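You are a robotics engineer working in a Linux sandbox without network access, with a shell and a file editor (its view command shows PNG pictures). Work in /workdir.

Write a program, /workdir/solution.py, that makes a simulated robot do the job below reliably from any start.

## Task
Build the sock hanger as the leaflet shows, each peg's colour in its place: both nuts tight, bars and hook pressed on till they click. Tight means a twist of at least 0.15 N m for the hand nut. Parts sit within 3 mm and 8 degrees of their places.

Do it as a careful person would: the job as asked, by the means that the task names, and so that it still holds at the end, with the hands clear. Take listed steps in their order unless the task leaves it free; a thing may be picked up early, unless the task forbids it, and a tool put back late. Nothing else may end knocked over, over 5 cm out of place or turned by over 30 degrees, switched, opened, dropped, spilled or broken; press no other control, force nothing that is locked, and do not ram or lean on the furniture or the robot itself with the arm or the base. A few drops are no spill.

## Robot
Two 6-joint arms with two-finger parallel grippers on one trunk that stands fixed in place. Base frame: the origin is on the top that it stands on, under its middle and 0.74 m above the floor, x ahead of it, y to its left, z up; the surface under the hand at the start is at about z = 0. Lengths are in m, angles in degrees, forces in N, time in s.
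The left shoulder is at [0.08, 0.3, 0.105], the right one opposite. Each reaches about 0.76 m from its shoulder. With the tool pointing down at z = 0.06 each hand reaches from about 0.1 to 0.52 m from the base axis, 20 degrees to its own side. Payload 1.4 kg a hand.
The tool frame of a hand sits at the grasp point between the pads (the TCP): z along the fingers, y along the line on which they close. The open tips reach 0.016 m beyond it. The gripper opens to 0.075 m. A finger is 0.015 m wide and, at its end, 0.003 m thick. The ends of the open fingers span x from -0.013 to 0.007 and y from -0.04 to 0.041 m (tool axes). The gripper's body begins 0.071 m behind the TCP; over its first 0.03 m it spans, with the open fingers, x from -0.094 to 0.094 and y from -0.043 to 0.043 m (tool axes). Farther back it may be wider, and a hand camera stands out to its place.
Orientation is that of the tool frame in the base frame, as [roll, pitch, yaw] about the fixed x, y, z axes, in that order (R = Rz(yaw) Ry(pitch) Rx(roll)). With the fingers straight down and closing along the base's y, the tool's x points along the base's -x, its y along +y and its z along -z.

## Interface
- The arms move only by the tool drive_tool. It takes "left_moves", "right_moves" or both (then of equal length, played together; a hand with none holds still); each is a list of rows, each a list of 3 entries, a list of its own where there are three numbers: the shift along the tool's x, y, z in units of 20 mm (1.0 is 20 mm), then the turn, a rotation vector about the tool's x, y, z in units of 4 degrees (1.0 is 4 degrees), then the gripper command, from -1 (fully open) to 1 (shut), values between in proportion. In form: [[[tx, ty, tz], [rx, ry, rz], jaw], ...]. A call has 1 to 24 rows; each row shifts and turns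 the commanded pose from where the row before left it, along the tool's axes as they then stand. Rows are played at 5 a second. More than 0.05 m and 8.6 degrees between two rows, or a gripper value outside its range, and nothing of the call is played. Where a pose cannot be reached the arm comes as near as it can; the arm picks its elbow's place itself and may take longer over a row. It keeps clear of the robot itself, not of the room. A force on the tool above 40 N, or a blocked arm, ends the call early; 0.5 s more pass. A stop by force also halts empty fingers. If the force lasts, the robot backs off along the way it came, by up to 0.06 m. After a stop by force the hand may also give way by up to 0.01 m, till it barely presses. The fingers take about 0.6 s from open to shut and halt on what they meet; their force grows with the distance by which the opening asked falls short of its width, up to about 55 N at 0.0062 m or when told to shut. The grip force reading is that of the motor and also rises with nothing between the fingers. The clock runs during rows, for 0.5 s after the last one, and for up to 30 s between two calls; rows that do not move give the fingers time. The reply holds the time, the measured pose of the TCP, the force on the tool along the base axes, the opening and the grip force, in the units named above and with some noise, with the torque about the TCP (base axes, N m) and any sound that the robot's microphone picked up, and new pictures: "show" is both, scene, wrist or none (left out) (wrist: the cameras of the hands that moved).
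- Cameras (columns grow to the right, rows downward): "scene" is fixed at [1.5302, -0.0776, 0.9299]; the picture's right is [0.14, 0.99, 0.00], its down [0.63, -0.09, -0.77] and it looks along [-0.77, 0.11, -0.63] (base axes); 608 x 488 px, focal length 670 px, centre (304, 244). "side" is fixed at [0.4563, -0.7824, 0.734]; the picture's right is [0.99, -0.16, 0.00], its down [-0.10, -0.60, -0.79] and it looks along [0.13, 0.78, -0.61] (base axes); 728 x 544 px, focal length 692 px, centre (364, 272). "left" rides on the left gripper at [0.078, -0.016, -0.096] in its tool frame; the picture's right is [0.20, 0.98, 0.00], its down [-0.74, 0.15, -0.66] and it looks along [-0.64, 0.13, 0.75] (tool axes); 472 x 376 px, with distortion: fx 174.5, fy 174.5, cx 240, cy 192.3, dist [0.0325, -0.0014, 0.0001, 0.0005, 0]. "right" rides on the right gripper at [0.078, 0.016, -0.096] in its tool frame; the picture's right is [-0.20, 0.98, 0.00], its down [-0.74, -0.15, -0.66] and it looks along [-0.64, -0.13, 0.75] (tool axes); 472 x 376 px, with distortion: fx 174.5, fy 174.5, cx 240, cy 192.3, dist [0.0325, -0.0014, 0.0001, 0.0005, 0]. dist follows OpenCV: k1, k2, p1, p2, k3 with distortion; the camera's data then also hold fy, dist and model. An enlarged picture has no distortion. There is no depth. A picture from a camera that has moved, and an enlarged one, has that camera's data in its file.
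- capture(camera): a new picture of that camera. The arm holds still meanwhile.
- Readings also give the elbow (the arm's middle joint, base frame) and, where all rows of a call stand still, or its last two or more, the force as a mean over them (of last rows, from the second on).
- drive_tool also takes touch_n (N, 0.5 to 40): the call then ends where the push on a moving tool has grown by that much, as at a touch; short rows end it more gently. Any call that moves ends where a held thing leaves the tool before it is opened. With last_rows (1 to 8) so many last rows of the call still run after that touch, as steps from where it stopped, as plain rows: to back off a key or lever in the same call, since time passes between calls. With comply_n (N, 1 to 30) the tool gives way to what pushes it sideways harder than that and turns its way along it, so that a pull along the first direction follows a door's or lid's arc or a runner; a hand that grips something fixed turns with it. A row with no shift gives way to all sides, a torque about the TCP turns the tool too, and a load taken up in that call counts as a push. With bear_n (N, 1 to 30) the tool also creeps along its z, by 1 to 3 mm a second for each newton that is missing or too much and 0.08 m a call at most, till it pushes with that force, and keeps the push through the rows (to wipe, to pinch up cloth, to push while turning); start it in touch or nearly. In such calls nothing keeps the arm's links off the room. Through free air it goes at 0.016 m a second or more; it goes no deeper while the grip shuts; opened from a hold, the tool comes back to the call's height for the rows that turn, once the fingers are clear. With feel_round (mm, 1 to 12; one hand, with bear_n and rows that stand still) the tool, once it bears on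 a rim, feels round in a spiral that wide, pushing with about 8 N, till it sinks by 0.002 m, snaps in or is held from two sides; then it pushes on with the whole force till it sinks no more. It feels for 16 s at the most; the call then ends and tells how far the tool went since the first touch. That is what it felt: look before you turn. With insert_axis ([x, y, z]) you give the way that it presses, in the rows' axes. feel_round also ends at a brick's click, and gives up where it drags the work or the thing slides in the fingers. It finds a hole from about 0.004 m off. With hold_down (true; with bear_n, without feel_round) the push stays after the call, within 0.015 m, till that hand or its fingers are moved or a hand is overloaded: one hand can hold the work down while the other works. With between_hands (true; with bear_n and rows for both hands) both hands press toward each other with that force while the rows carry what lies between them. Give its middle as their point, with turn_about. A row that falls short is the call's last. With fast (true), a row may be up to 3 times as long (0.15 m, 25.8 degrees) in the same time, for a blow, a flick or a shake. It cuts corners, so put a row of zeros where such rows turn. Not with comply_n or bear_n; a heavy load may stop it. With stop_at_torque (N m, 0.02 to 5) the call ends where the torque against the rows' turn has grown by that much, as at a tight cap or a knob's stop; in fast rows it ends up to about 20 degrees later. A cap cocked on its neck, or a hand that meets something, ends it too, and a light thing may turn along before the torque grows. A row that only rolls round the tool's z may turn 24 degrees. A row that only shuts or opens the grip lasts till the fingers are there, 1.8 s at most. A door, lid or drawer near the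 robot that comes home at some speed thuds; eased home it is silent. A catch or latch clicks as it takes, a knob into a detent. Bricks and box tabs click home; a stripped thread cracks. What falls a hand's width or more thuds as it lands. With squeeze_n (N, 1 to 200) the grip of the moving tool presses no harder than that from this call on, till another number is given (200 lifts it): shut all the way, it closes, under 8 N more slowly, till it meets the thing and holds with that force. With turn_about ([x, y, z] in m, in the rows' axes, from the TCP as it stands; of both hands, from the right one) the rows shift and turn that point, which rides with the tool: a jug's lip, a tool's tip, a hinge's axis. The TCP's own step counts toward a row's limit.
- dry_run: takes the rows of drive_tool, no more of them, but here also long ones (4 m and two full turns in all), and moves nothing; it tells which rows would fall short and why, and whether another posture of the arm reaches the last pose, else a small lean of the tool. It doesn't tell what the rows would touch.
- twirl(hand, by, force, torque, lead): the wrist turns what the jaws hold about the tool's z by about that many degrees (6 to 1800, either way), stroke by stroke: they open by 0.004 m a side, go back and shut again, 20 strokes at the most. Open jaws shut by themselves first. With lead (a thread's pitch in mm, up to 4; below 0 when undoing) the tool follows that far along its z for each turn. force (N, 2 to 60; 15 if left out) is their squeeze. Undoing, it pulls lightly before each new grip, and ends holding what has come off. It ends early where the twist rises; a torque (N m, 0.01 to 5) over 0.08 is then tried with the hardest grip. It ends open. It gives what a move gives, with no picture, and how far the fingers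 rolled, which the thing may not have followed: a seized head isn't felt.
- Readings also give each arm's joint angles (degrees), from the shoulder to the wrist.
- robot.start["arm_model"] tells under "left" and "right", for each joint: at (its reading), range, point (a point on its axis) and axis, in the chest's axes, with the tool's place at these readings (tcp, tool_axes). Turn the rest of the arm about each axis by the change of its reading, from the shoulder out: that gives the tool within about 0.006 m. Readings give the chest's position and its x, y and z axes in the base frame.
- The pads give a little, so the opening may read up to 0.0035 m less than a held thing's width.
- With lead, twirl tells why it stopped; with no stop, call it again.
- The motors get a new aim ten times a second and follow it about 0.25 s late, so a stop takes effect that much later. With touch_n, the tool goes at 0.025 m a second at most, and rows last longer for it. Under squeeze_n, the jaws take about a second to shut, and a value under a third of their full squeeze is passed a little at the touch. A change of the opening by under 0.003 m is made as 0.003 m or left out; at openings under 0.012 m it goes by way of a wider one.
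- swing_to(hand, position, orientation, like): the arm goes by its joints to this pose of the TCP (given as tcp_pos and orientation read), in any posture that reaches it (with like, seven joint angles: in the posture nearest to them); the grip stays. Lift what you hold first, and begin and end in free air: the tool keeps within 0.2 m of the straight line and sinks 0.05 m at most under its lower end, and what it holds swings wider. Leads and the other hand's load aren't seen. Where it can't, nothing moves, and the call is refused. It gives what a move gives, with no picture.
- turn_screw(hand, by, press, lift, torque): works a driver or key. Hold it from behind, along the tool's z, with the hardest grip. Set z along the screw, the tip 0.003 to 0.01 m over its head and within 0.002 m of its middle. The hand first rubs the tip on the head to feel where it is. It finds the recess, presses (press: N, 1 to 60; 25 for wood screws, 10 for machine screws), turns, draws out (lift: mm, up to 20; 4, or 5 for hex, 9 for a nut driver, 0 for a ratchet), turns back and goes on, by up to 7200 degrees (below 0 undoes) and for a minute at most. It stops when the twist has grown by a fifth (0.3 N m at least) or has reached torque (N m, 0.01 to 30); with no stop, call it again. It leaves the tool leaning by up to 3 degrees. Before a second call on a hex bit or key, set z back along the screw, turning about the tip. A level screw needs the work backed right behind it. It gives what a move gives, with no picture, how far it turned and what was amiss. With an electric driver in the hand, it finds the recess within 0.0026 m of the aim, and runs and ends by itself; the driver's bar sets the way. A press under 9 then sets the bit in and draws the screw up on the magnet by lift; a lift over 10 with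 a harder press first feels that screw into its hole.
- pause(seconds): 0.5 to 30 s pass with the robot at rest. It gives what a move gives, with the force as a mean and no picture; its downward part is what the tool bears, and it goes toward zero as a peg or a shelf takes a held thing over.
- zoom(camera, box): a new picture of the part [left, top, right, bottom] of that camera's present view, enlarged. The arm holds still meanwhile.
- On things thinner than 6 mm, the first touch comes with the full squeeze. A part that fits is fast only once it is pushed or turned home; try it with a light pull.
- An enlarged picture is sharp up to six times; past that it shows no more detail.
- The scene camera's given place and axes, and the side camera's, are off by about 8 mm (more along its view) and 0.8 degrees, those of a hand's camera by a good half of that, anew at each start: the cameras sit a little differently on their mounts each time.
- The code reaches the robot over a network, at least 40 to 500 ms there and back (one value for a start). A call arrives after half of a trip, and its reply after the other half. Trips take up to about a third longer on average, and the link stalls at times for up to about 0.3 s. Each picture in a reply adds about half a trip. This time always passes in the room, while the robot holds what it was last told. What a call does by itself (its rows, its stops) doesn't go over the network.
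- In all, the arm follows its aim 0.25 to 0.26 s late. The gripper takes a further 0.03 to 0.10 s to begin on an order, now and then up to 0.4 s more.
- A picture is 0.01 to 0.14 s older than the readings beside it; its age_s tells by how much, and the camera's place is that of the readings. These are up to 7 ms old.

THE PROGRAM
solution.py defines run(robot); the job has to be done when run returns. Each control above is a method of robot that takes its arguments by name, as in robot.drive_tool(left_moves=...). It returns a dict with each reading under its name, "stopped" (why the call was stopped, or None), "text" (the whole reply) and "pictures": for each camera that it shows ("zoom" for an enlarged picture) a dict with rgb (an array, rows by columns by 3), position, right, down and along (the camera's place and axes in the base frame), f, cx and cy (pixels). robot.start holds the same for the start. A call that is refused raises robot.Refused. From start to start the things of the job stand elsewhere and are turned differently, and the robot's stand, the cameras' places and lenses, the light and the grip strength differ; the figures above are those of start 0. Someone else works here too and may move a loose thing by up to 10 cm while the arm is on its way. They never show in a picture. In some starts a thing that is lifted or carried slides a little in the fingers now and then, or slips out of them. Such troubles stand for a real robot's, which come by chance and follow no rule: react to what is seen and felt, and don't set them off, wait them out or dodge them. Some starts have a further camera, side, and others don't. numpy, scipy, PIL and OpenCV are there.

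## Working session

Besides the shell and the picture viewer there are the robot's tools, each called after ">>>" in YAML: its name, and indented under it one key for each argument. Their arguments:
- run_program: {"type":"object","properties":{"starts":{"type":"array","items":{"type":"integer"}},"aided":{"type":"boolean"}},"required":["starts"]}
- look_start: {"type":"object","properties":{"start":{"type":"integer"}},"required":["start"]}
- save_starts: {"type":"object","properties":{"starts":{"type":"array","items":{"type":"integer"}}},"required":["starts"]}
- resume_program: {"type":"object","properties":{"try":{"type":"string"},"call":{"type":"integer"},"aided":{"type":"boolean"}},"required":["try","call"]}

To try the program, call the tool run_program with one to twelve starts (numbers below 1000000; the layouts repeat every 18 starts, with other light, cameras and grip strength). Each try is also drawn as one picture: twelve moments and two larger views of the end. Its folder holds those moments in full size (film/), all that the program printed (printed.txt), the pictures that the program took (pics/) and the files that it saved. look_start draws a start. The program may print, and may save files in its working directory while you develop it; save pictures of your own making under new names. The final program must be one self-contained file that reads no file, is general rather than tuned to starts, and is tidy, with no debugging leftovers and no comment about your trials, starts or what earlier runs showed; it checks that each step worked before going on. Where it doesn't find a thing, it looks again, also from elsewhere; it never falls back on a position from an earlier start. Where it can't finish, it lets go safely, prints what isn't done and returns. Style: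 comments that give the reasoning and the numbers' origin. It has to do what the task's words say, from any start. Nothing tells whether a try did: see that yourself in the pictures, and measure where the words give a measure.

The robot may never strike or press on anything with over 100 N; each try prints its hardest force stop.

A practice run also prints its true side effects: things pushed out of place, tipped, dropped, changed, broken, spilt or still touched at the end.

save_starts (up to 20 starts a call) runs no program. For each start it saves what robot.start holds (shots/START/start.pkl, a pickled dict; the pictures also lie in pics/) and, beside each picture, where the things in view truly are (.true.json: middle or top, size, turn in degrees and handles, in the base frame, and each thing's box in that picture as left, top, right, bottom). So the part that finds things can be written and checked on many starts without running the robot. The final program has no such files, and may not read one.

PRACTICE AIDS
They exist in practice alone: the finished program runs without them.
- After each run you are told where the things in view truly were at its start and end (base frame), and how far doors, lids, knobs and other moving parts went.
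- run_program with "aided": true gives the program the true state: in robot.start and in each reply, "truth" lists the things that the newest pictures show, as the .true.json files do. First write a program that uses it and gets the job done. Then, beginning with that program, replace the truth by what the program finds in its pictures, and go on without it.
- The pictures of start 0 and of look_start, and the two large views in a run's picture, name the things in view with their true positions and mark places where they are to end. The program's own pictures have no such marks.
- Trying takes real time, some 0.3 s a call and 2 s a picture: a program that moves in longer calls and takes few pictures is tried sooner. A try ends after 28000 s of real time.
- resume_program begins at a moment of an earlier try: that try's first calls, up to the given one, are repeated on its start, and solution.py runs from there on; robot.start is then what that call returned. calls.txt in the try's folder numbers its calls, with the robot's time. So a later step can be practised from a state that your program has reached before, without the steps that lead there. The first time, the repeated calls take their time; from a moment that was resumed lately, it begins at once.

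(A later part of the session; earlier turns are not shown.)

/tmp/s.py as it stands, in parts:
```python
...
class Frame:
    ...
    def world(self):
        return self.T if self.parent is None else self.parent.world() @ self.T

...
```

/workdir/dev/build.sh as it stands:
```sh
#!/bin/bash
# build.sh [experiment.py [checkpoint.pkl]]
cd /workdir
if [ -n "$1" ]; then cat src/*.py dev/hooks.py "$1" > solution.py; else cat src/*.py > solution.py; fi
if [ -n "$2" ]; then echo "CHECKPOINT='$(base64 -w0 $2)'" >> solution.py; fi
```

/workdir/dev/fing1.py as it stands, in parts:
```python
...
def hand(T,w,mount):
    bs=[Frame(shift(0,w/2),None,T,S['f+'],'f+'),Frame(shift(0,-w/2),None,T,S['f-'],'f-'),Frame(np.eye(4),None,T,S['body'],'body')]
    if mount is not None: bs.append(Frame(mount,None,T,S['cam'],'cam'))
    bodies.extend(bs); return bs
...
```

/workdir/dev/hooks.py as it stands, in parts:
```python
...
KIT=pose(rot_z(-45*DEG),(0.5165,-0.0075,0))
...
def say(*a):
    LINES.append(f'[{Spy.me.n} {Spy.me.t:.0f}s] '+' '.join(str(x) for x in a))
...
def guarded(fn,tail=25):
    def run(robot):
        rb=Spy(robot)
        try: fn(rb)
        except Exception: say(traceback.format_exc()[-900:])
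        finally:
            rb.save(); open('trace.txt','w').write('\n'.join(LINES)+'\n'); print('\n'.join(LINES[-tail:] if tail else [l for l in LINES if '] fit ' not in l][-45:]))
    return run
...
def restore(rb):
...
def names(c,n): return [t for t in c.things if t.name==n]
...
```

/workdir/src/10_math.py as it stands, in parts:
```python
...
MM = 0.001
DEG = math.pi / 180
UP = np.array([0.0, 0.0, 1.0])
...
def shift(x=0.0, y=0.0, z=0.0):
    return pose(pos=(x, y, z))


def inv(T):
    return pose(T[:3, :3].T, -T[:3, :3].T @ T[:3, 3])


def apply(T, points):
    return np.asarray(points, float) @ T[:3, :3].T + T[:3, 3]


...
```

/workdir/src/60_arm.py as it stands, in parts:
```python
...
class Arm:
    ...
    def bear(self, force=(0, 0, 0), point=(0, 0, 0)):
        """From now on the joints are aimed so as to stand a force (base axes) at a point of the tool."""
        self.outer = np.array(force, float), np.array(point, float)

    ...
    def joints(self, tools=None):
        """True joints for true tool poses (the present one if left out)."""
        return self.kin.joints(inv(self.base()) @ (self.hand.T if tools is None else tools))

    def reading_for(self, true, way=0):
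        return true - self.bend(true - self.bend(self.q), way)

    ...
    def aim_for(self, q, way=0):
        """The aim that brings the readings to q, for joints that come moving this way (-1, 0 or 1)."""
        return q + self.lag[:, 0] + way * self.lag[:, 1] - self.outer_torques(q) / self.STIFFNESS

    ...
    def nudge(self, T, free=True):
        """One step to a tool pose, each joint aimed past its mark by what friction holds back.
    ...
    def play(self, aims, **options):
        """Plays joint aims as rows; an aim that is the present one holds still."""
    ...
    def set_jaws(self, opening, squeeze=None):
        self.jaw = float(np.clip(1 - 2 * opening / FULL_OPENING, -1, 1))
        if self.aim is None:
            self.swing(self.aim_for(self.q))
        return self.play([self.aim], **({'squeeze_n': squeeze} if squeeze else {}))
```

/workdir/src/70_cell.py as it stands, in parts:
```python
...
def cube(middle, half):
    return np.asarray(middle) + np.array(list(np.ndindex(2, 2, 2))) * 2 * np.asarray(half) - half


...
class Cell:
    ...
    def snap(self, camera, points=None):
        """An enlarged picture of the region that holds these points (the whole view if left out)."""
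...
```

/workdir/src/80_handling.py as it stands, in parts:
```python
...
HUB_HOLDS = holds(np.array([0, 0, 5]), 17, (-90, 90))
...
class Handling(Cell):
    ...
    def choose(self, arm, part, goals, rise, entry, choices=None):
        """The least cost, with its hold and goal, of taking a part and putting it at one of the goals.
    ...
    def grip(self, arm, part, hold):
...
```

>>> resume_program:
  try: "016_start2"
  call: 50

```text
start 2: the program ran to its end; ended at 258 s after 207 calls; force stops 0; side effects: none; picture: runs/022_start2/film.png
truly, at the start (base frame, m): hanging peg middle [0.387, 0.187, 0.055], turned 135.0 degrees; hanging peg middle [0.29, 0.089, 0.055], turned 135.0 degrees; hanging peg middle [0.324, 0.185, 0.055], turned 135.0 degrees; hanging peg middle [0.42, 0.219, 0.055], turned 135.0 degrees; hanging peg middle [0.322, 0.122, 0.055], turned 135.0 degrees; hanging peg middle [0.356, 0.218, 0.055], turned 135.0 degrees; hanging peg middle [0.259, 0.12, 0.055], turned 135.0 degrees; hanging peg middle [0.355, 0.154, 0.055], turned 135.0 degrees; hanging peg middle [0.389, 0.25, 0.055], turned 135.0 degrees; hanging peg middle [0.291, 0.153, 0.055], turned 135.0 degrees; hanger post middle [0.318, 0.269, 0.038], turned -135.0 degrees; cross bar middle [0.761, -0.252, 0.027], turned 135.0 degrees; cross bar middle [0.732, -0.223, 0.027], turned 135.0 degrees; cross bar middle [0.703, -0.194, 0.027], turned 135.0 degrees; cross bar middle [0.674, -0.165, 0.027], turned 135.0 degrees; hand nut middle [0.608, 0.042, 0.019], turned 135.0 degrees
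truly, at the end (base frame, m): hanging peg middle [0.386, 0.184, 0.055], turned 135.0 degrees; hanging peg middle [0.288, 0.087, 0.055], turned 135.0 degrees; hanging peg middle [0.322, 0.183, 0.055], turned 135.0 degrees; hanging peg middle [0.417, 0.217, 0.055], turned 135.0 degrees; hanging peg middle [0.32, 0.119, 0.055], turned 135.0 degrees; hanging peg middle [0.354, 0.215, 0.055], turned 135.0 degrees; hanging peg middle [0.256, 0.119, 0.055], turned 135.0 degrees; hanging peg middle [0.353, 0.152, 0.055], turned 135.0 degrees; hanging peg middle [0.387, 0.247, 0.055], turned 135.0 degrees; hanging peg middle [0.289, 0.15, 0.055], turned 135.0 degrees; hanger post middle [0.317, 0.267, 0.038], turned -135.0 degrees; cross bar middle [0.607, -0.106, 0.095], turned 131.0 degrees; cross bar middle [0.418, 0.086, 0.095], turned 137.0 degrees; cross bar middle [0.569, -0.067, 0.095], turned 134.0 degrees; cross bar middle [0.456, 0.047, 0.095], turned 136.0 degrees; hand nut middle [0.605, 0.039, 0.019], turned 135.0 degrees
 push 12 [ -0.57   0.06 -11.16] [ 1.6  2.9 11.1]
[191 200s]   push 14 [ -0.28   0.65 -11.59] [-1.7 -0.8 13.1]
[192 201s]   push 16 [  0.23   0.86 -11.03] [ 0.3  2.1 13.7]
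[193 202s]   push 18 [  0.2    1.31 -11.58] [-2.4 -1.2 16.3]
[194 203s] EXTRA {'heard': 'snap'}
[194 203s]   push 20 [  0.05   1.47 -11.63] [-0.2  1.6 16.5]
[195 204s]   push 12 [ -0.35  -0.13 -11.56] [-4.1  0.1  8.2]
[196 205s]   push 4 [-1.47 -0.62 -6.84] [-0.7  2.7  1.6]
[197 206s]   push 0 [-0.89 -0.85 -1.04] [-4.6 -1.9  0.6]
[197 206s]   drag -0.5140082288927483 [-4.6 -1.9  0.6] [ 0.51 -0.11  0.28  0.42  0.41  0.11]
[201 208s] bar [ 0.06 -0.17 -0.27 -0.2   0.7   2.14] spine [ 0.26  0.58 -0.07  0.26  0.05  0.22]
[201 208s] hold 5.2 (56, 84, array([  0., -83.,   2.]))
[208 218s]   grip [-0.38 -0.04  0.2 ]
[210 220s] took 0.0184
[216 224s]   over [-0.64 -0.23  6.98] aside [0. 0.]
[219 226s]   peck [-0.39 -0.93 -5.7 ] seen [ 2.4  -0.41 -5.79] [ 0.2  -0.22 -0.04] base [-1.8   0.01 -1.14  0.01  0.4  -0.01] [ 1.  -0.9  1.9]
[219 226s] in hand [ 1.16  0.95  0.92  0.27  1.76 -0.78]
[223 229s] bar [ 0.34 -0.28  1.58 -0.3   1.83  0.01] spine [0.25 0.16 0.19 0.5  0.18 0.07]
[223 229s] checkpoint loose135
[223 229s] hold 2.4 (59, 90, array([0., 3., 5.]))
[228 234s]   grip [-0.06  0.18  0.75]
[229 235s]   drag -30.263291374687515 [ 0.3 -0.7  1.7] [ 0.26 -0.02  0.17  0.65  0.21  0.05]
[232 237s]   drag -29.206187490107325 [ 8.8 -1.4  1. ] [-0.79 -0.3   0.74  2.01  0.28 -0.18]
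[235 239s]   drag -29.07201918304096 [ 8.1 -1.7 -0.7] [-0.93 -0.33  0.72  1.7   0.1  -0.19]
[238 242s]   drag -29.105644754201506 [ 4.4 -2.6 -3.2] [-0.89 -0.31  0.83  2.09  0.08 -0.22]
[241 244s]   drag -29.080243197923668 [ 8.7 -1.5 -0.9] [-0.92 -0.33  0.86  2.39  0.06 -0.25]
[245 248s]   push 2 [0.65 0.44 0.  ] [1.4 1.3 2.5]
[246 249s]   push 4 [ 1.46 -0.23 -4.48] [3.7 0.5 4.4]
[247 250s]   push 6 [ 1.93 -0.87 -8.14] [4.2 1.6 4. ]
[248 251s]   push 8 [  1.28  -1.44 -10.57] [3.5 1.  4.1]
[249 252s]   push 10 [  1.11  -1.05 -13.05] [ 1.2  0.1 12.1]
[250 252s]   push 12 [  1.24  -1.49 -13.65] [ 0.   0.4 12.3]
[251 253s] EXTRA {'heard': 'snap'}
[251 253s]   push 14 [  1.53  -1.65 -13.68] [ 3.3  1.2 11.6]
[252 254s]   push 6 [ -0.44  -1.67 -11.88] [2.1 0.1 1.3]
[253 255s]   push 0 [-0.86 -1.96 -7.21] [-3.1  0.1 -1.3]
[253 255s]   drag 0.8463381577779039 [-3.1  0.1 -1.3] [-0.85 -0.34  1.01  2.77  0.05 -0.28]
[257 258s] bar [ 0.17  0.11  0.27 -0.25  1.76 -3.62] spine [-0.83  0.6   0.36  0.78  0.15 -0.4 ]
[257 258s] checkpoint bars
```

```bash
cd /workdir; grep -v "\] fit " runs/022_start2/trace.txt | head -78 | cut -c1-150; cat dev/montage.py; ls runs/022_start2/film
```

```text
[50 73s] hold 2.4 (53, 90, array([  0., -24.,   2.]))
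[60 83s]   grip [-1.74  0.97 -1.62]
[62 85s] took 0.011
[68 90s]   over [ 1.72 -1.01  4.31] aside [0. 0.]
[71 92s]   peck [ 0.93  0.13 -7.85] seen [ 0.44  0.35 -7.95] [-0.2   2.79 -0.  ] base [-0.51 -0.03 -0.53 -0.07  0.08 -0.01] [ 1.8 -1.1  2.2]
[71 92s] in hand [ 1.04 -0.96  3.07  0.54 -1.65 -0.35]
[75 95s] bar [ 0.    0.21  1.25 -0.13  2.47  1.73] spine [-0.29  0.09  0.05  0.25  0.   -0.04]
[75 95s] checkpoint loose-80
[75 95s] hold 2.0 (44, 90, array([-0., -0.,  5.]))
[80 100s]   grip [0.72 0.15 1.05]
[82 102s]   push 2 [-0.48  0.57  1.43] [1.6 1.2 2. ]
[83 103s]   push 4 [-0.42 -0.36 -8.22] [2.4 2.3 5.4]
[84 104s]   push 6 [-0.08 -0.18 -7.34] [2.9 2.7 4.6]
[85 105s]   push 8 [ 0.42 -0.17 -8.28] [1.7 0.9 7.9]
[86 106s]   push 10 [ 0.11  0.21 -8.38] [ 3.1  1.3 10.6]
[87 106s] EXTRA {'heard': 'snap'}
[87 106s]   push 12 [-0.07 -0.17 -8.27] [-3.5 -3.1 16.3]
[88 107s]   push 4 [ 0.2  -0.88 -0.17] [-3.4 -1.3 -1.3]
[89 108s]   push 0 [ 0.84 -0.44 -1.1 ] [-6.4 -4.9 -0.8]
[93 111s] bar [ 0.44 -0.11  0.03 -0.22  1.23  1.42] spine [-0.12  0.3  -0.21  0.24  0.1   0.08]
[93 111s] hold 2.9 (50, 90, array([  0., -84.,   2.]))
[101 121s]   grip [0.03 0.79 1.29]
[103 123s] took 0.0182
[109 128s]   over [-0.83 -1.26  6.29] aside [0. 0.]
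[112 129s]   peck [-1.   -0.36 -5.21] seen [ 2.36 -0.55 -5.84] [-0.29  0.09  0.41] base [-0.99  0.08 -1.08 -0.2   0.14  0.02] [-0.4 -1.1  1.8]
[112 129s] in hand [-0.52  0.71 -0.69 -0.5   3.45  0.18]
[116 132s] bar [ 0.18 -0.09  1.21 -0.16  2.17 -0.34] spine [0.43 0.36 0.25 0.21 0.15 0.02]
[116 132s] checkpoint loose80
[116 132s] hold 2.3 (53, 90, array([0., 2., 5.]))
[121 137s]   grip [ 0.35 -0.1  -0.63]
[123 139s]   push 2 [ 0.05 -1.17 -0.76] [3.8 1.  2. ]
[124 140s]   push 4 [-0.03 -0.26 -8.69] [ 0.9 -1.1  6.7]
[125 141s]   push 6 [-0.55 -0.08 -7.26] [4.  1.9 6. ]
[126 142s]   push 8 [-0.22 -0.   -8.44] [2.  1.5 9.3]
[127 142s]   push 10 [-0.    0.69 -8.66] [ 1.3  0.6 10.8]
[128 143s]   push 12 [-0.19  0.06 -9.76] [-0.7 -0.6 13.9]
[129 144s]   push 14 [-0.02  0.66 -9.73] [-0.5  0.4 16.5]
[130 145s]   push 16 [ 0.26  0.89 -9.43] [-1.4 -0.3 16.6]
[131 146s]   push 18 [  0.17   0.27 -11.23] [-1.1 -0.9 18.9]
[132 147s]   push 20 [ 0.19  0.48 -9.76] [ 3.6  0.9 17.7]
[133 148s] EXTRA {'heard': 'snap'}
[133 148s]   push 22 [ -0.78   0.75 -16.27] [-2.8  0.4 21.3]
[134 149s]   push 14 [-0.33  0.43 -9.87] [-3.7 -0.3 11. ]
[135 150s]   push 6 [-0.56 -0.6  -8.51] [-1.9  0.1  1.8]
[136 150s]   push 0 [-0.54 -1.25 -3.97] [-4.6 -1.  -2.5]
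[140 153s] bar [-0.25  0.03 -0.21 -0.48  1.05 -0.61] spine [0.47 0.2  0.22 0.62 0.05 0.03]
[140 153s] hold 3.3 (56, 90, array([  0., -83.,   2.]))
[147 161s]   grip [ 0.99 -0.76  0.52]
[149 163s] took 0.018
[155 169s]   over [-0.61 -1.29  8.7 ] aside [0. 0.]
[158 171s]   peck [-0.61  0.84 -5.76] seen [ 0.38  0.28 -4.84] [0.48 0.67 0.59] base [ 0.09  0.   -0.32  0.02 -0.03 -0.34] [-0.6  0.3  2.6]
[158 171s] in hand [ 1.19  2.43  1.88  0.3   1.72 -0.27]
[162 174s] bar [ 0.08  0.18  1.1  -0.14  2.63  0.24] spine [ 0.14 -0.05  0.22  0.22  0.02 -0.13]
[162 174s] checkpoint loose-135
[162 174s] hold 2.1 (44, 90, array([-0., -0.,  5.]))
[168 181s]   grip [0.01 0.7  1.04]
[169 182s]   drag 30.056975932125184 [2.  1.  0.2] [-0.06 -0.08  0.04  0.29 -0.11 -0.1 ]
[172 184s]   drag 29.31431457882193 [-5.1  2.7 -0.5] [ 0.69 -0.1   0.25  0.34  0.34 -0.03]
[175 186s]   drag 29.36252222742107 [-6.9  2.6 -0.1] [ 0.64  0.01  0.43  0.38  0.21 -0.07]
[178 188s]   drag 29.352039384678495 [-6.5  1.9 -1.6] [ 0.65  0.08  0.43  0.41  0.25 -0.03]
[181 191s]   drag 29.300200161667664 [-1.6  6.   0.1] [0.7  0.13 0.46 0.45 0.27 0.02]
[185 195s]   push 2 [0.54 0.35 0.92] [2.7 2.8 2.2]
[186 196s]   push 4 [-0.49  0.14 -9.1 ] [-2.8 -0.7  3.4]
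[187 197s]   push 6 [-0.95  0.62 -8.59] [4.2 6.1 5. ]
[188 198s]   push 8 [-0.66  0.51 -9.85] [3.2 4.3 6.9]
[189 198s]   push 10 [ -0.92   0.45 -11.  ] [0.1 3.1 8.4]
[190 199s]   push 12 [ -0.57   0.06 -11.16] [ 1.6  2.9 11.1]
[191 200s]   push 14 [ -0.28   0.65 -11.59] [-1.7 -0.8 13.1]
[192 201s]   push 16 [  0.23   0.86 -11.03] [ 0.3  2.1 13.7]
[193 202s]   push 18 [  0.2    1.31 -11.58] [-2.4 -1.2 16.3]
[194 203s] EXTRA {'heard': 'snap'}
[194 203s]   push 20 [  0.05   1.47 -11.63] [-0.2  1.6 16.5]
[195 204s]   push 12 [ -0.35  -0.13 -11.56] [-4.1  0.1  8.2]
[196 205s]   push 4 [-1.47 -0.62 -6.84] [-0.7  2.7  1.6]
[197 206s]   push 0 [-0.89 -0.85 -1.04] [-4.6 -1.9  0.6]
[197 206s]   drag -0.5140082288927483 [-4.6 -1.9  0.6] [ 0.51 -0.11  0.28  0.42  0.41  0.11]
[201 208s] bar [ 0.06 -0.17 -0.27 -0.2   0.7   2.14] spine [ 0.26  0.58 -0.07  0.26  0.05  0.22]
[201 208s] hold 5.2 (56, 84, array([  0., -83.,   2.]))
import sys, cv2, numpy as np
def montage(files, out, cols=3, scale=1.0, labels=None):
    ims=[cv2.imread(f) if isinstance(f,str) else f for f in files]
    h=max(i.shape[0] for i in ims); w=max(i.shape[1] for i in ims)
    rows=(len(ims)+cols-1)//cols
    M=np.zeros((rows*h,cols*w,3),np.uint8)
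    for k,i in enumerate(ims):
        i=i.copy()
        lab = labels[k] if labels else (files[k].split('/')[-1] if isinstance(files[k],str) else str(k))
        cv2.putText(i,lab,(4,14),cv2.FONT_HERSHEY_SIMPLEX,0.5,(0,255,255),1,cv2.LINE_AA)
        M[(k//cols)*h:(k//cols)*h+i.shape[0],(k%cols)*w:(k%cols)*w+i.shape[1]]=i
    if scale!=1: M=cv2.resize(M,None,fx=scale,fy=scale,interpolation=cv2.INTER_AREA if scale<1 else cv2.INTER_CUBIC)
    cv2.imwrite(out,M)
if __name__=='__main__':
    montage(sys.argv[4:],sys.argv[1],int(sys.argv[2]),float(sys.argv[3]))
00_65s.png
01_78s.png
02_89s.png
03_106s.png
04_117s.png
05_134s.png
06_150s.png
07_168s.png
08_186s.png
09_219s.png
10_244s.png
11_258s.png
```

View /workdir/runs/022_start2/film.png

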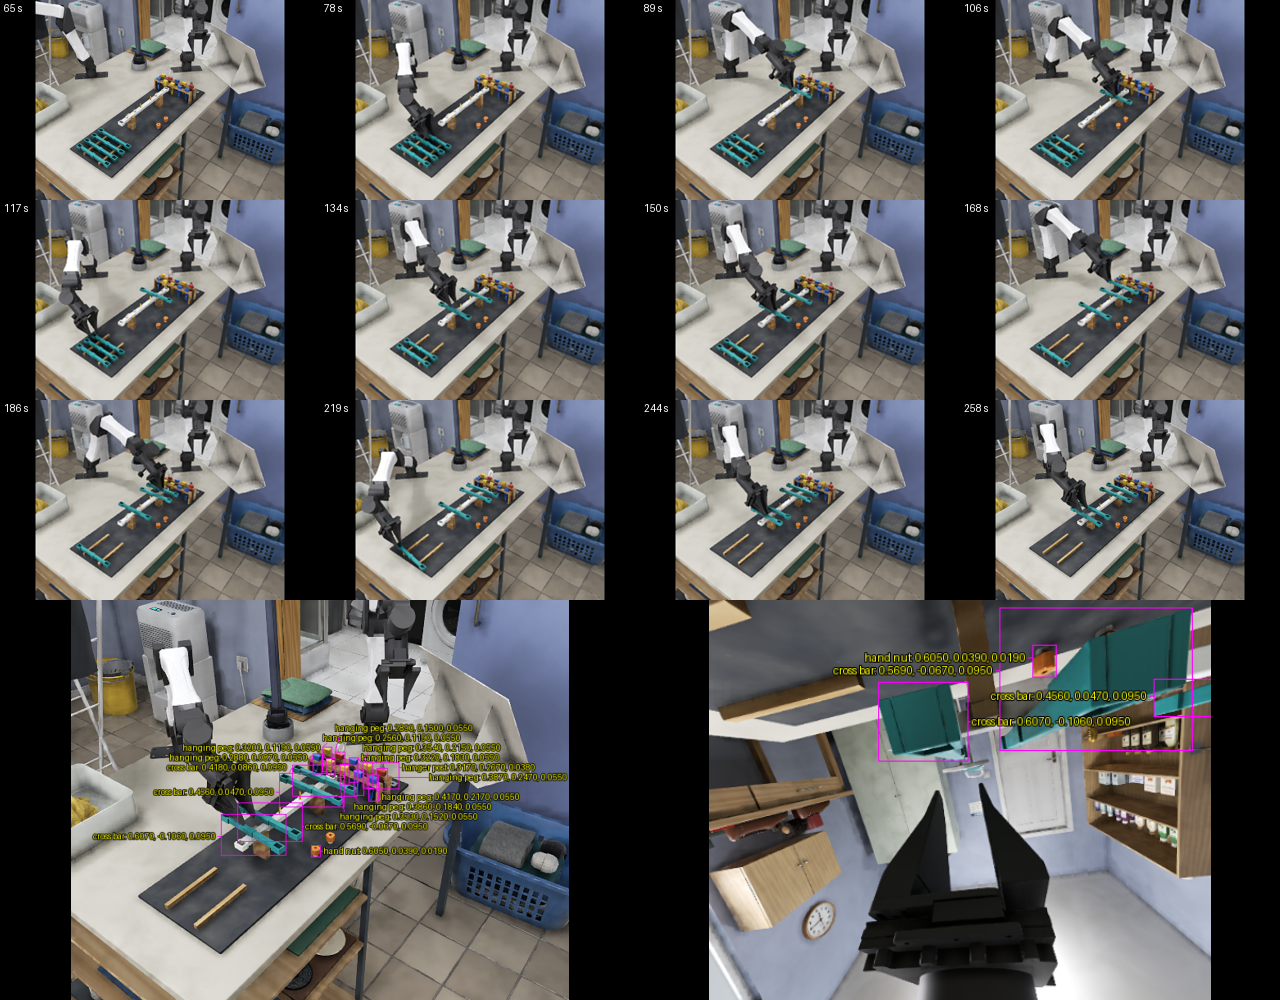

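```bash
cd /workdir; grep -v "\] fit " runs/018_start2/trace.txt | cut -c1-170 | tail -32; python3 dev/montage.py view/a.png 4 0.75 runs/018_start2/film/0[4-9]*.png runs/018_start2/film/1*.png
```

```text
[50 73s] hold 2.4 (53, 90, array([  0., -24.,   2.]))
[61 84s] took 0.011
[67 90s]   over [1.28 0.28 5.51] aside [0. 0.]
[68 91s]   peck [-0.03  0.59 -8.57] [1.  0.8 2.1]
[68 91s] in hand [ 1.23 -1.2   2.96  0.24 -2.31 -0.32]
[72 94s] bar [-0.05  0.11  0.99 -0.21 -1.12 -2.78] spine [ 0.55  0.09  0.24  0.23  0.04 -0.16]
[72 94s] checkpoint loose-135
[76 98s]   push 5 [ 0.2  -9.74 -9.53] [1.4 1.7 4.7] []
[77 99s]   push 10 [ -0.83 -11.88 -11.06] [-2.3 -0.5 10.4] []
[78 100s]   push 15 [ -1.3 -13.2 -10.8] [-0.3  3.8 15. ] []
[79 101s]   push 20 [  5.15 -45.7  -63.12] [-2.1 -1.9 11.8] []
[80 102s]   push 25 [  5.9  -49.54 -63.31] [ 2.3  1.8 14.4] []
[81 103s] STOPPED swing_to stopped (right hand): the force on the tool passed its limit at 40 N (the readings are from after the stop); the commanded pose is now the meas
[81 103s] EXTRA {'stops so far': '1, the hardest at 40 N', 'stopped (right hand)': 'the force on the tool passed its limit at 40 N (the readings are from after the stop);
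[81 103s]   push 30 [ 12.27 -71.34 -84.03] [-0.5 -1.1 -0.4] ['stops so far: 1, the hardest at 40 N', 'stopped (right hand): the force on the tool passed its limit at 40 N
[82 104s] EXTRA {'stops so far': '1, the hardest at 40 N'}
[83 105s] EXTRA {'stops so far': '1, the hardest at 40 N'}
[84 106s] EXTRA {'stops so far': '1, the hardest at 40 N'}
[86 106s] bar [ 0.   -0.5   5.8   0.66 -0.62 -4.61] spine [ 0.45  0.78  2.02  0.24  0.33 -0.37]
[86 106s] checkpoint bars
```

View /workdir/view/a.png

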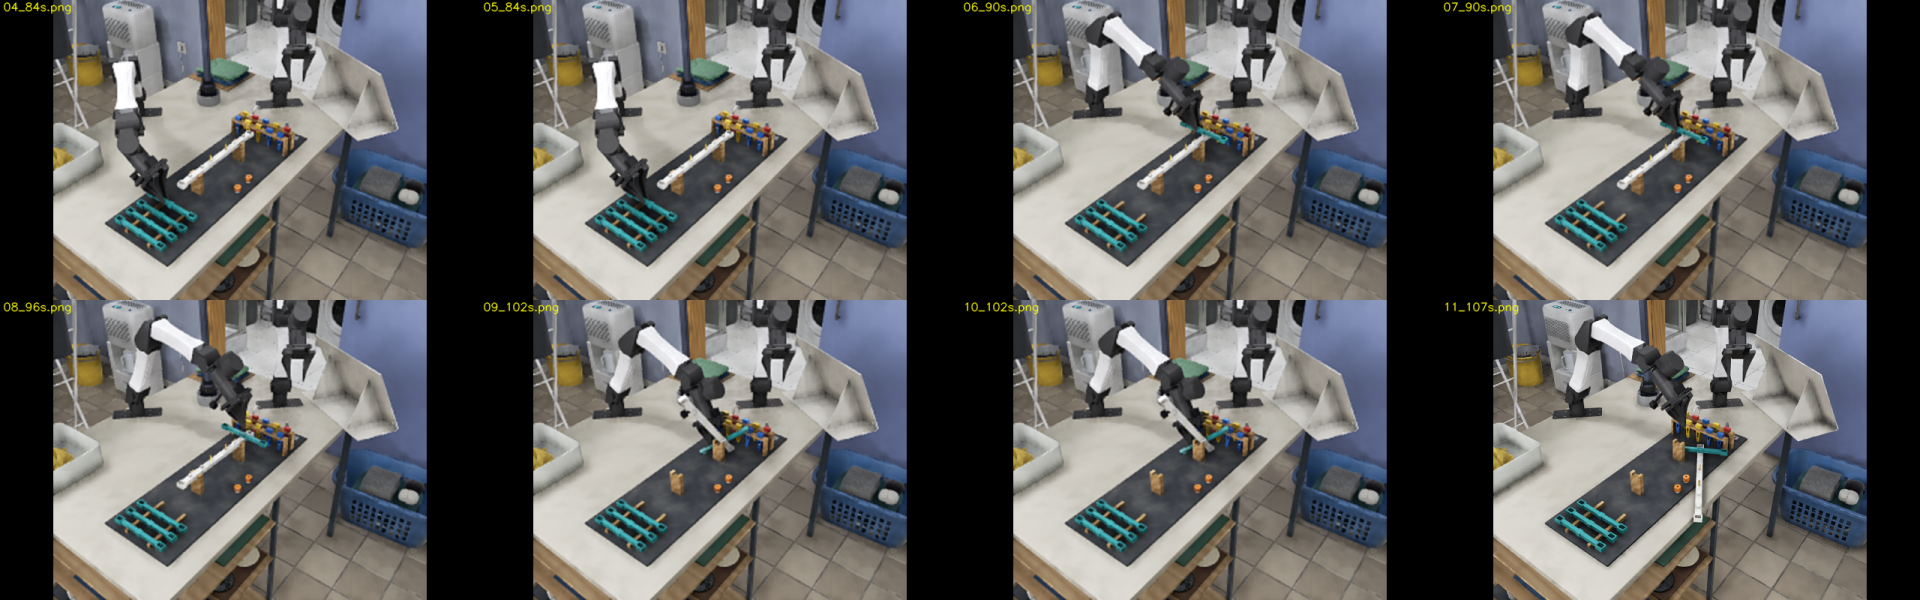

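```bash
cd /workdir; cat > dev/e15.py <<'E'
def main(rb):
    c=restore(rb); L,R=c.arms; sp=c.spine; bar=names(c,'bar')[2]
    cost,hold,_=c.choose(R,bar,[bar.world()],0,0,HUB_HOLDS); c.grip(R,bar,hold); T=R.hand.T; point=bar.world()[:3,3]; cam=c.fixed[-1]
    def pic(): 
        for k in c.fixed: c.snap(k,cube(KIT[:3,3]+.07*UP,(.13,.13,.03)))
    def push(force):
        R.bear(force*UP,apply(inv(T),point)); reply=R.nudge(shift(z=-np.clip(1.6*force,0,10)*MM)@T,free=False)
        say('  push',force,(R.hand.T-T)[:3,3]@KIT[:3,:3]*1e3,R.force,(R.aim-R.q)/DEG if R.aim is not None else None)
    pic()
    for f in (3,6,9,12,15,18,21,24):
        push(f)
        if f in (12,24): pic()
    for f in (26,28,30,32):
        R.bear(f*UP,apply(inv(T),point)); r=R.play([R.aim_for(R.reading_for(R.joints(shift(z=-.01)@T)))]*1); say('  rows',f,(R.hand.T-T)[:3,3]@KIT[:3,:3]*1e3,R.force)
        if r['stopped']: break
    pic()
    for f in (16,8,0,-3,-6): push(f)
    pic(); push(0); R.set_jaws(hold.opening); pic()
run=guarded(main,0)
E
dev/build.sh dev/e15.py runs/022_start2/cp_loose-135.pkl; python3 dev/mock.py 2 | tail -2
```

```text
[197 26s] EXTRA {'heard': ''}
mock ok: calls 37 pictures 14 time 27 cpu 0.4
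```

>>> resume_program:
  try: "022_start2"
  call: 112

```text
start 2: the program ran to its end; ended at 132 s after 3 calls; force stops 0; side effects: pa bar3 is still touched; picture: runs/023_start2/film.png
truly, at the start (base frame, m): hanging peg middle [0.387, 0.187, 0.055], turned 135.0 degrees; hanging peg middle [0.29, 0.089, 0.055], turned 135.0 degrees; hanging peg middle [0.324, 0.185, 0.055], turned 135.0 degrees; hanging peg middle [0.42, 0.219, 0.055], turned 135.0 degrees; hanging peg middle [0.322, 0.122, 0.055], turned 135.0 degrees; hanging peg middle [0.356, 0.218, 0.055], turned 135.0 degrees; hanging peg middle [0.259, 0.12, 0.055], turned 135.0 degrees; hanging peg middle [0.355, 0.154, 0.055], turned 135.0 degrees; hanging peg middle [0.389, 0.25, 0.055], turned 135.0 degrees; hanging peg middle [0.291, 0.153, 0.055], turned 135.0 degrees; hanger post middle [0.318, 0.269, 0.038], turned -135.0 degrees; cross bar middle [0.761, -0.252, 0.027], turned 135.0 degrees; cross bar middle [0.732, -0.223, 0.027], turned 135.0 degrees; cross bar middle [0.703, -0.194, 0.027], turned 135.0 degrees; cross bar middle [0.674, -0.165, 0.027], turned 135.0 degrees; hand nut middle [0.608, 0.042, 0.019], turned 135.0 degrees
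truly, at the end (base frame, m): hanging peg middle [0.387, 0.186, 0.047], turned 135.0 degrees; hanging peg middle [0.291, 0.09, 0.047], turned 135.0 degrees; hanging peg middle [0.324, 0.185, 0.047], turned 135.0 degrees; hanging peg middle [0.42, 0.219, 0.047], turned 135.0 degrees; hanging peg middle [0.323, 0.122, 0.047], turned 135.0 degrees; hanging peg middle [0.356, 0.217, 0.047], turned 135.0 degrees; hanging peg middle [0.259, 0.121, 0.047], turned 135.0 degrees; hanging peg middle [0.355, 0.154, 0.047], turned 135.0 degrees; hanging peg middle [0.389, 0.25, 0.047], turned 135.0 degrees; hanging peg middle [0.292, 0.153, 0.047], turned 135.0 degrees; hanger post middle [0.318, 0.268, 0.037], turned -135.0 degrees; cross bar middle [0.761, -0.251, 0.025], turned 135.0 degrees; cross bar middle [0.732, -0.222, 0.025], turned 135.0 degrees; cross bar middle [0.576, -0.062, 0.09], turned 134.0 degrees; cross bar middle [0.462, 0.051, 0.088], turned 136.0 degrees; hand nut middle [0.608, 0.042, 0.018], turned 135.0 degrees
[164 132s] )[:3,3]; cam=c.fixed[-1]
                                                             ~~~~~~^^^^^^^^^^^^
  File "solution.py", line 1301, in grip
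    arm.slide(shift(z=5 * MM) @ T)
    ~~~~~~~~~^^^^^^^^^^^^^^^^^^^^^
  File "solution.py", line 998, in slide
    return self.follow(path, pace, **options)
           ~~~~~~~~~~~^^^^^^^^^^^^^^^^^^^^^^^
  File "solution.py", line 982, in follow
    reply = self.play(aims, **options)
  File "solution.py", line 955, in play
    reply = self.robot.drive_tool(**{self.side + '_moves': rows[first:first + 24]}, **options)
  File "solution.py", line 1405, in g
    r=f(**kw); s.n+=1; s.t=r.get('time',s.t)
           ~~~~~~~~~~~~^^
Refused: row 1 steps farther than a row can; nothing moved
```

>>> resume_program:
  try: "022_start2"
  call: 162

```text
start 2: the program ran to its end; ended at 199 s after 35 calls; force stops 0; side effects: none; picture: runs/024_start2/film.png
truly, at the start (base frame, m): hanging peg middle [0.387, 0.187, 0.055], turned 135.0 degrees; hanging peg middle [0.29, 0.089, 0.055], turned 135.0 degrees; hanging peg middle [0.324, 0.185, 0.055], turned 135.0 degrees; hanging peg middle [0.42, 0.219, 0.055], turned 135.0 degrees; hanging peg middle [0.322, 0.122, 0.055], turned 135.0 degrees; hanging peg middle [0.356, 0.218, 0.055], turned 135.0 degrees; hanging peg middle [0.259, 0.12, 0.055], turned 135.0 degrees; hanging peg middle [0.355, 0.154, 0.055], turned 135.0 degrees; hanging peg middle [0.389, 0.25, 0.055], turned 135.0 degrees; hanging peg middle [0.291, 0.153, 0.055], turned 135.0 degrees; hanger post middle [0.318, 0.269, 0.038], turned -135.0 degrees; cross bar middle [0.761, -0.252, 0.027], turned 135.0 degrees; cross bar middle [0.732, -0.223, 0.027], turned 135.0 degrees; cross bar middle [0.703, -0.194, 0.027], turned 135.0 degrees; cross bar middle [0.674, -0.165, 0.027], turned 135.0 degrees; hand nut middle [0.608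, 0.042, 0.019], turned 135.0 degrees
truly, at the end (base frame, m): hanging peg middle [0.387, 0.185, 0.055], turned 135.0 degrees; hanging peg middle [0.289, 0.088, 0.055], turned 135.0 degrees; hanging peg middle [0.322, 0.184, 0.055], turned 135.0 degrees; hanging peg middle [0.418, 0.218, 0.055], turned 135.0 degrees; hanging peg middle [0.322, 0.12, 0.055], turned 135.0 degrees; hanging peg middle [0.355, 0.217, 0.055], turned 135.0 degrees; hanging peg middle [0.257, 0.119, 0.055], turned 135.0 degrees; hanging peg middle [0.354, 0.152, 0.055], turned 135.0 degrees; hanging peg middle [0.387, 0.249, 0.055], turned 135.0 degrees; hanging peg middle [0.29, 0.151, 0.055], turned 135.0 degrees; hanger post middle [0.318, 0.268, 0.038], turned -135.0 degrees; cross bar middle [0.76, -0.252, 0.027], turned 135.0 degrees; cross bar middle [0.418, 0.087, 0.094], turned 135.0 degrees; cross bar middle [0.573, -0.063, 0.104], turned 135.0 degrees; cross bar middle [0.458, 0.049, 0.097], turned 137.0 degrees; hand nut middle [0.607, 0.041, 0.019], turned 135.0 degrees
[168 180s]   grip [-1.24 -0.05 -0.15]
[172 183s]   push 3 [ 0.56 -0.45 -7.86] [-1.6 -0.5  2.9] [-0.1   1.45  1.04  1.8  -0.06 -0.03]
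[173 184s]   push 6 [-0.02  0.05 -9.02] [2.9 1.8 5.5] [ 0.23  1.03  2.2   3.99 -0.08 -0.04]
[174 185s]   push 9 [  0.09   0.6  -10.07] [ 2.7  2.8 10. ] [-0.01  3.15  2.38  7.89  0.32  0.24]
[175 185s]   push 12 [  0.32   0.38 -13.59] [-1.6 -0.8 10.8] [-0.02  4.54  2.55 10.34  0.46 -0.15]
[178 187s]   push 15 [  0.29   0.62 -12.86] [ 1.1  0.9 11.9] [ 0.07  3.84  4.07 12.46  0.2  -0.19]
[179 188s]   push 18 [  0.85   0.32 -13.6 ] [ 3.5  4.  15.3] [-0.49  5.02  5.02 15.07  0.2   0.31]
[180 188s]   push 21 [  0.71   0.87 -13.01] [ 1.4  2.7 15.9] [-0.46  6.07  4.83 17.36  0.49  0.32]
[181 189s]   push 24 [  1.     1.63 -13.1 ] [ 1.5  4.7 18.1] [-0.5   7.02  5.68 19.66  0.54  0.28]
[184 191s] STOPPED drive_tool stopped in row 1 (right hand): the arm was blocked; the commanded pose is now the measured one
[184 191s]   rows 26 [ 0.31  8.66 -0.65] [-1.4  0.3  6.1]
[187 193s]   push 16 [  1.33   0.63 -13.21] [-1.8  1.4 13.7] [-0.61  5.97  4.21 13.36 -0.17  0.85]
[188 194s]   push 8 [  1.24  -0.14 -12.95] [-2.4 -0.6  4.4] [-0.57  1.57  1.27  6.06 -0.57  0.81]
[189 194s]   push 0 [ 0.76 -1.44 -3.39] [-0.3  0.6 -3. ] [-0.52 -1.13 -1.27  0.78 -1.01  0.64]
[190 195s]   push -3 [ 0.16 -1.97 -0.51] [-5.5 -3.1 -0.9] [-0.47 -1.17 -1.71 -2.95 -1.02  0.61]
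[191 196s]   push -6 [ 0.06 -2.6  -0.51] [-6.7 -6.4 -6.1] [-0.46 -1.42 -2.42 -6.49 -1.18  0.63]
[194 198s]   push 0 [-0.49 -1.25  1.11] [-0.3  2.   2. ] [-0.43  0.74  0.56 -1.32 -0.67  0.55]
```

```bash
cd /workdir; ls runs/024_start2/pics | tail -16; python3 dev/montage.py view/a.png 3 0.9 $(ls runs/024_start2/pics/*zoom.png | tail -12 | awk 'NR%2==1')
```

```text
214_zoom.json
214_zoom.png
215_zoom.json
215_zoom.png
217_zoom.json
217_zoom.png
218_zoom.json
218_zoom.png
224_zoom.json
224_zoom.png
225_zoom.json
225_zoom.png
229_zoom.json
229_zoom.png
230_zoom.json
230_zoom.png
```

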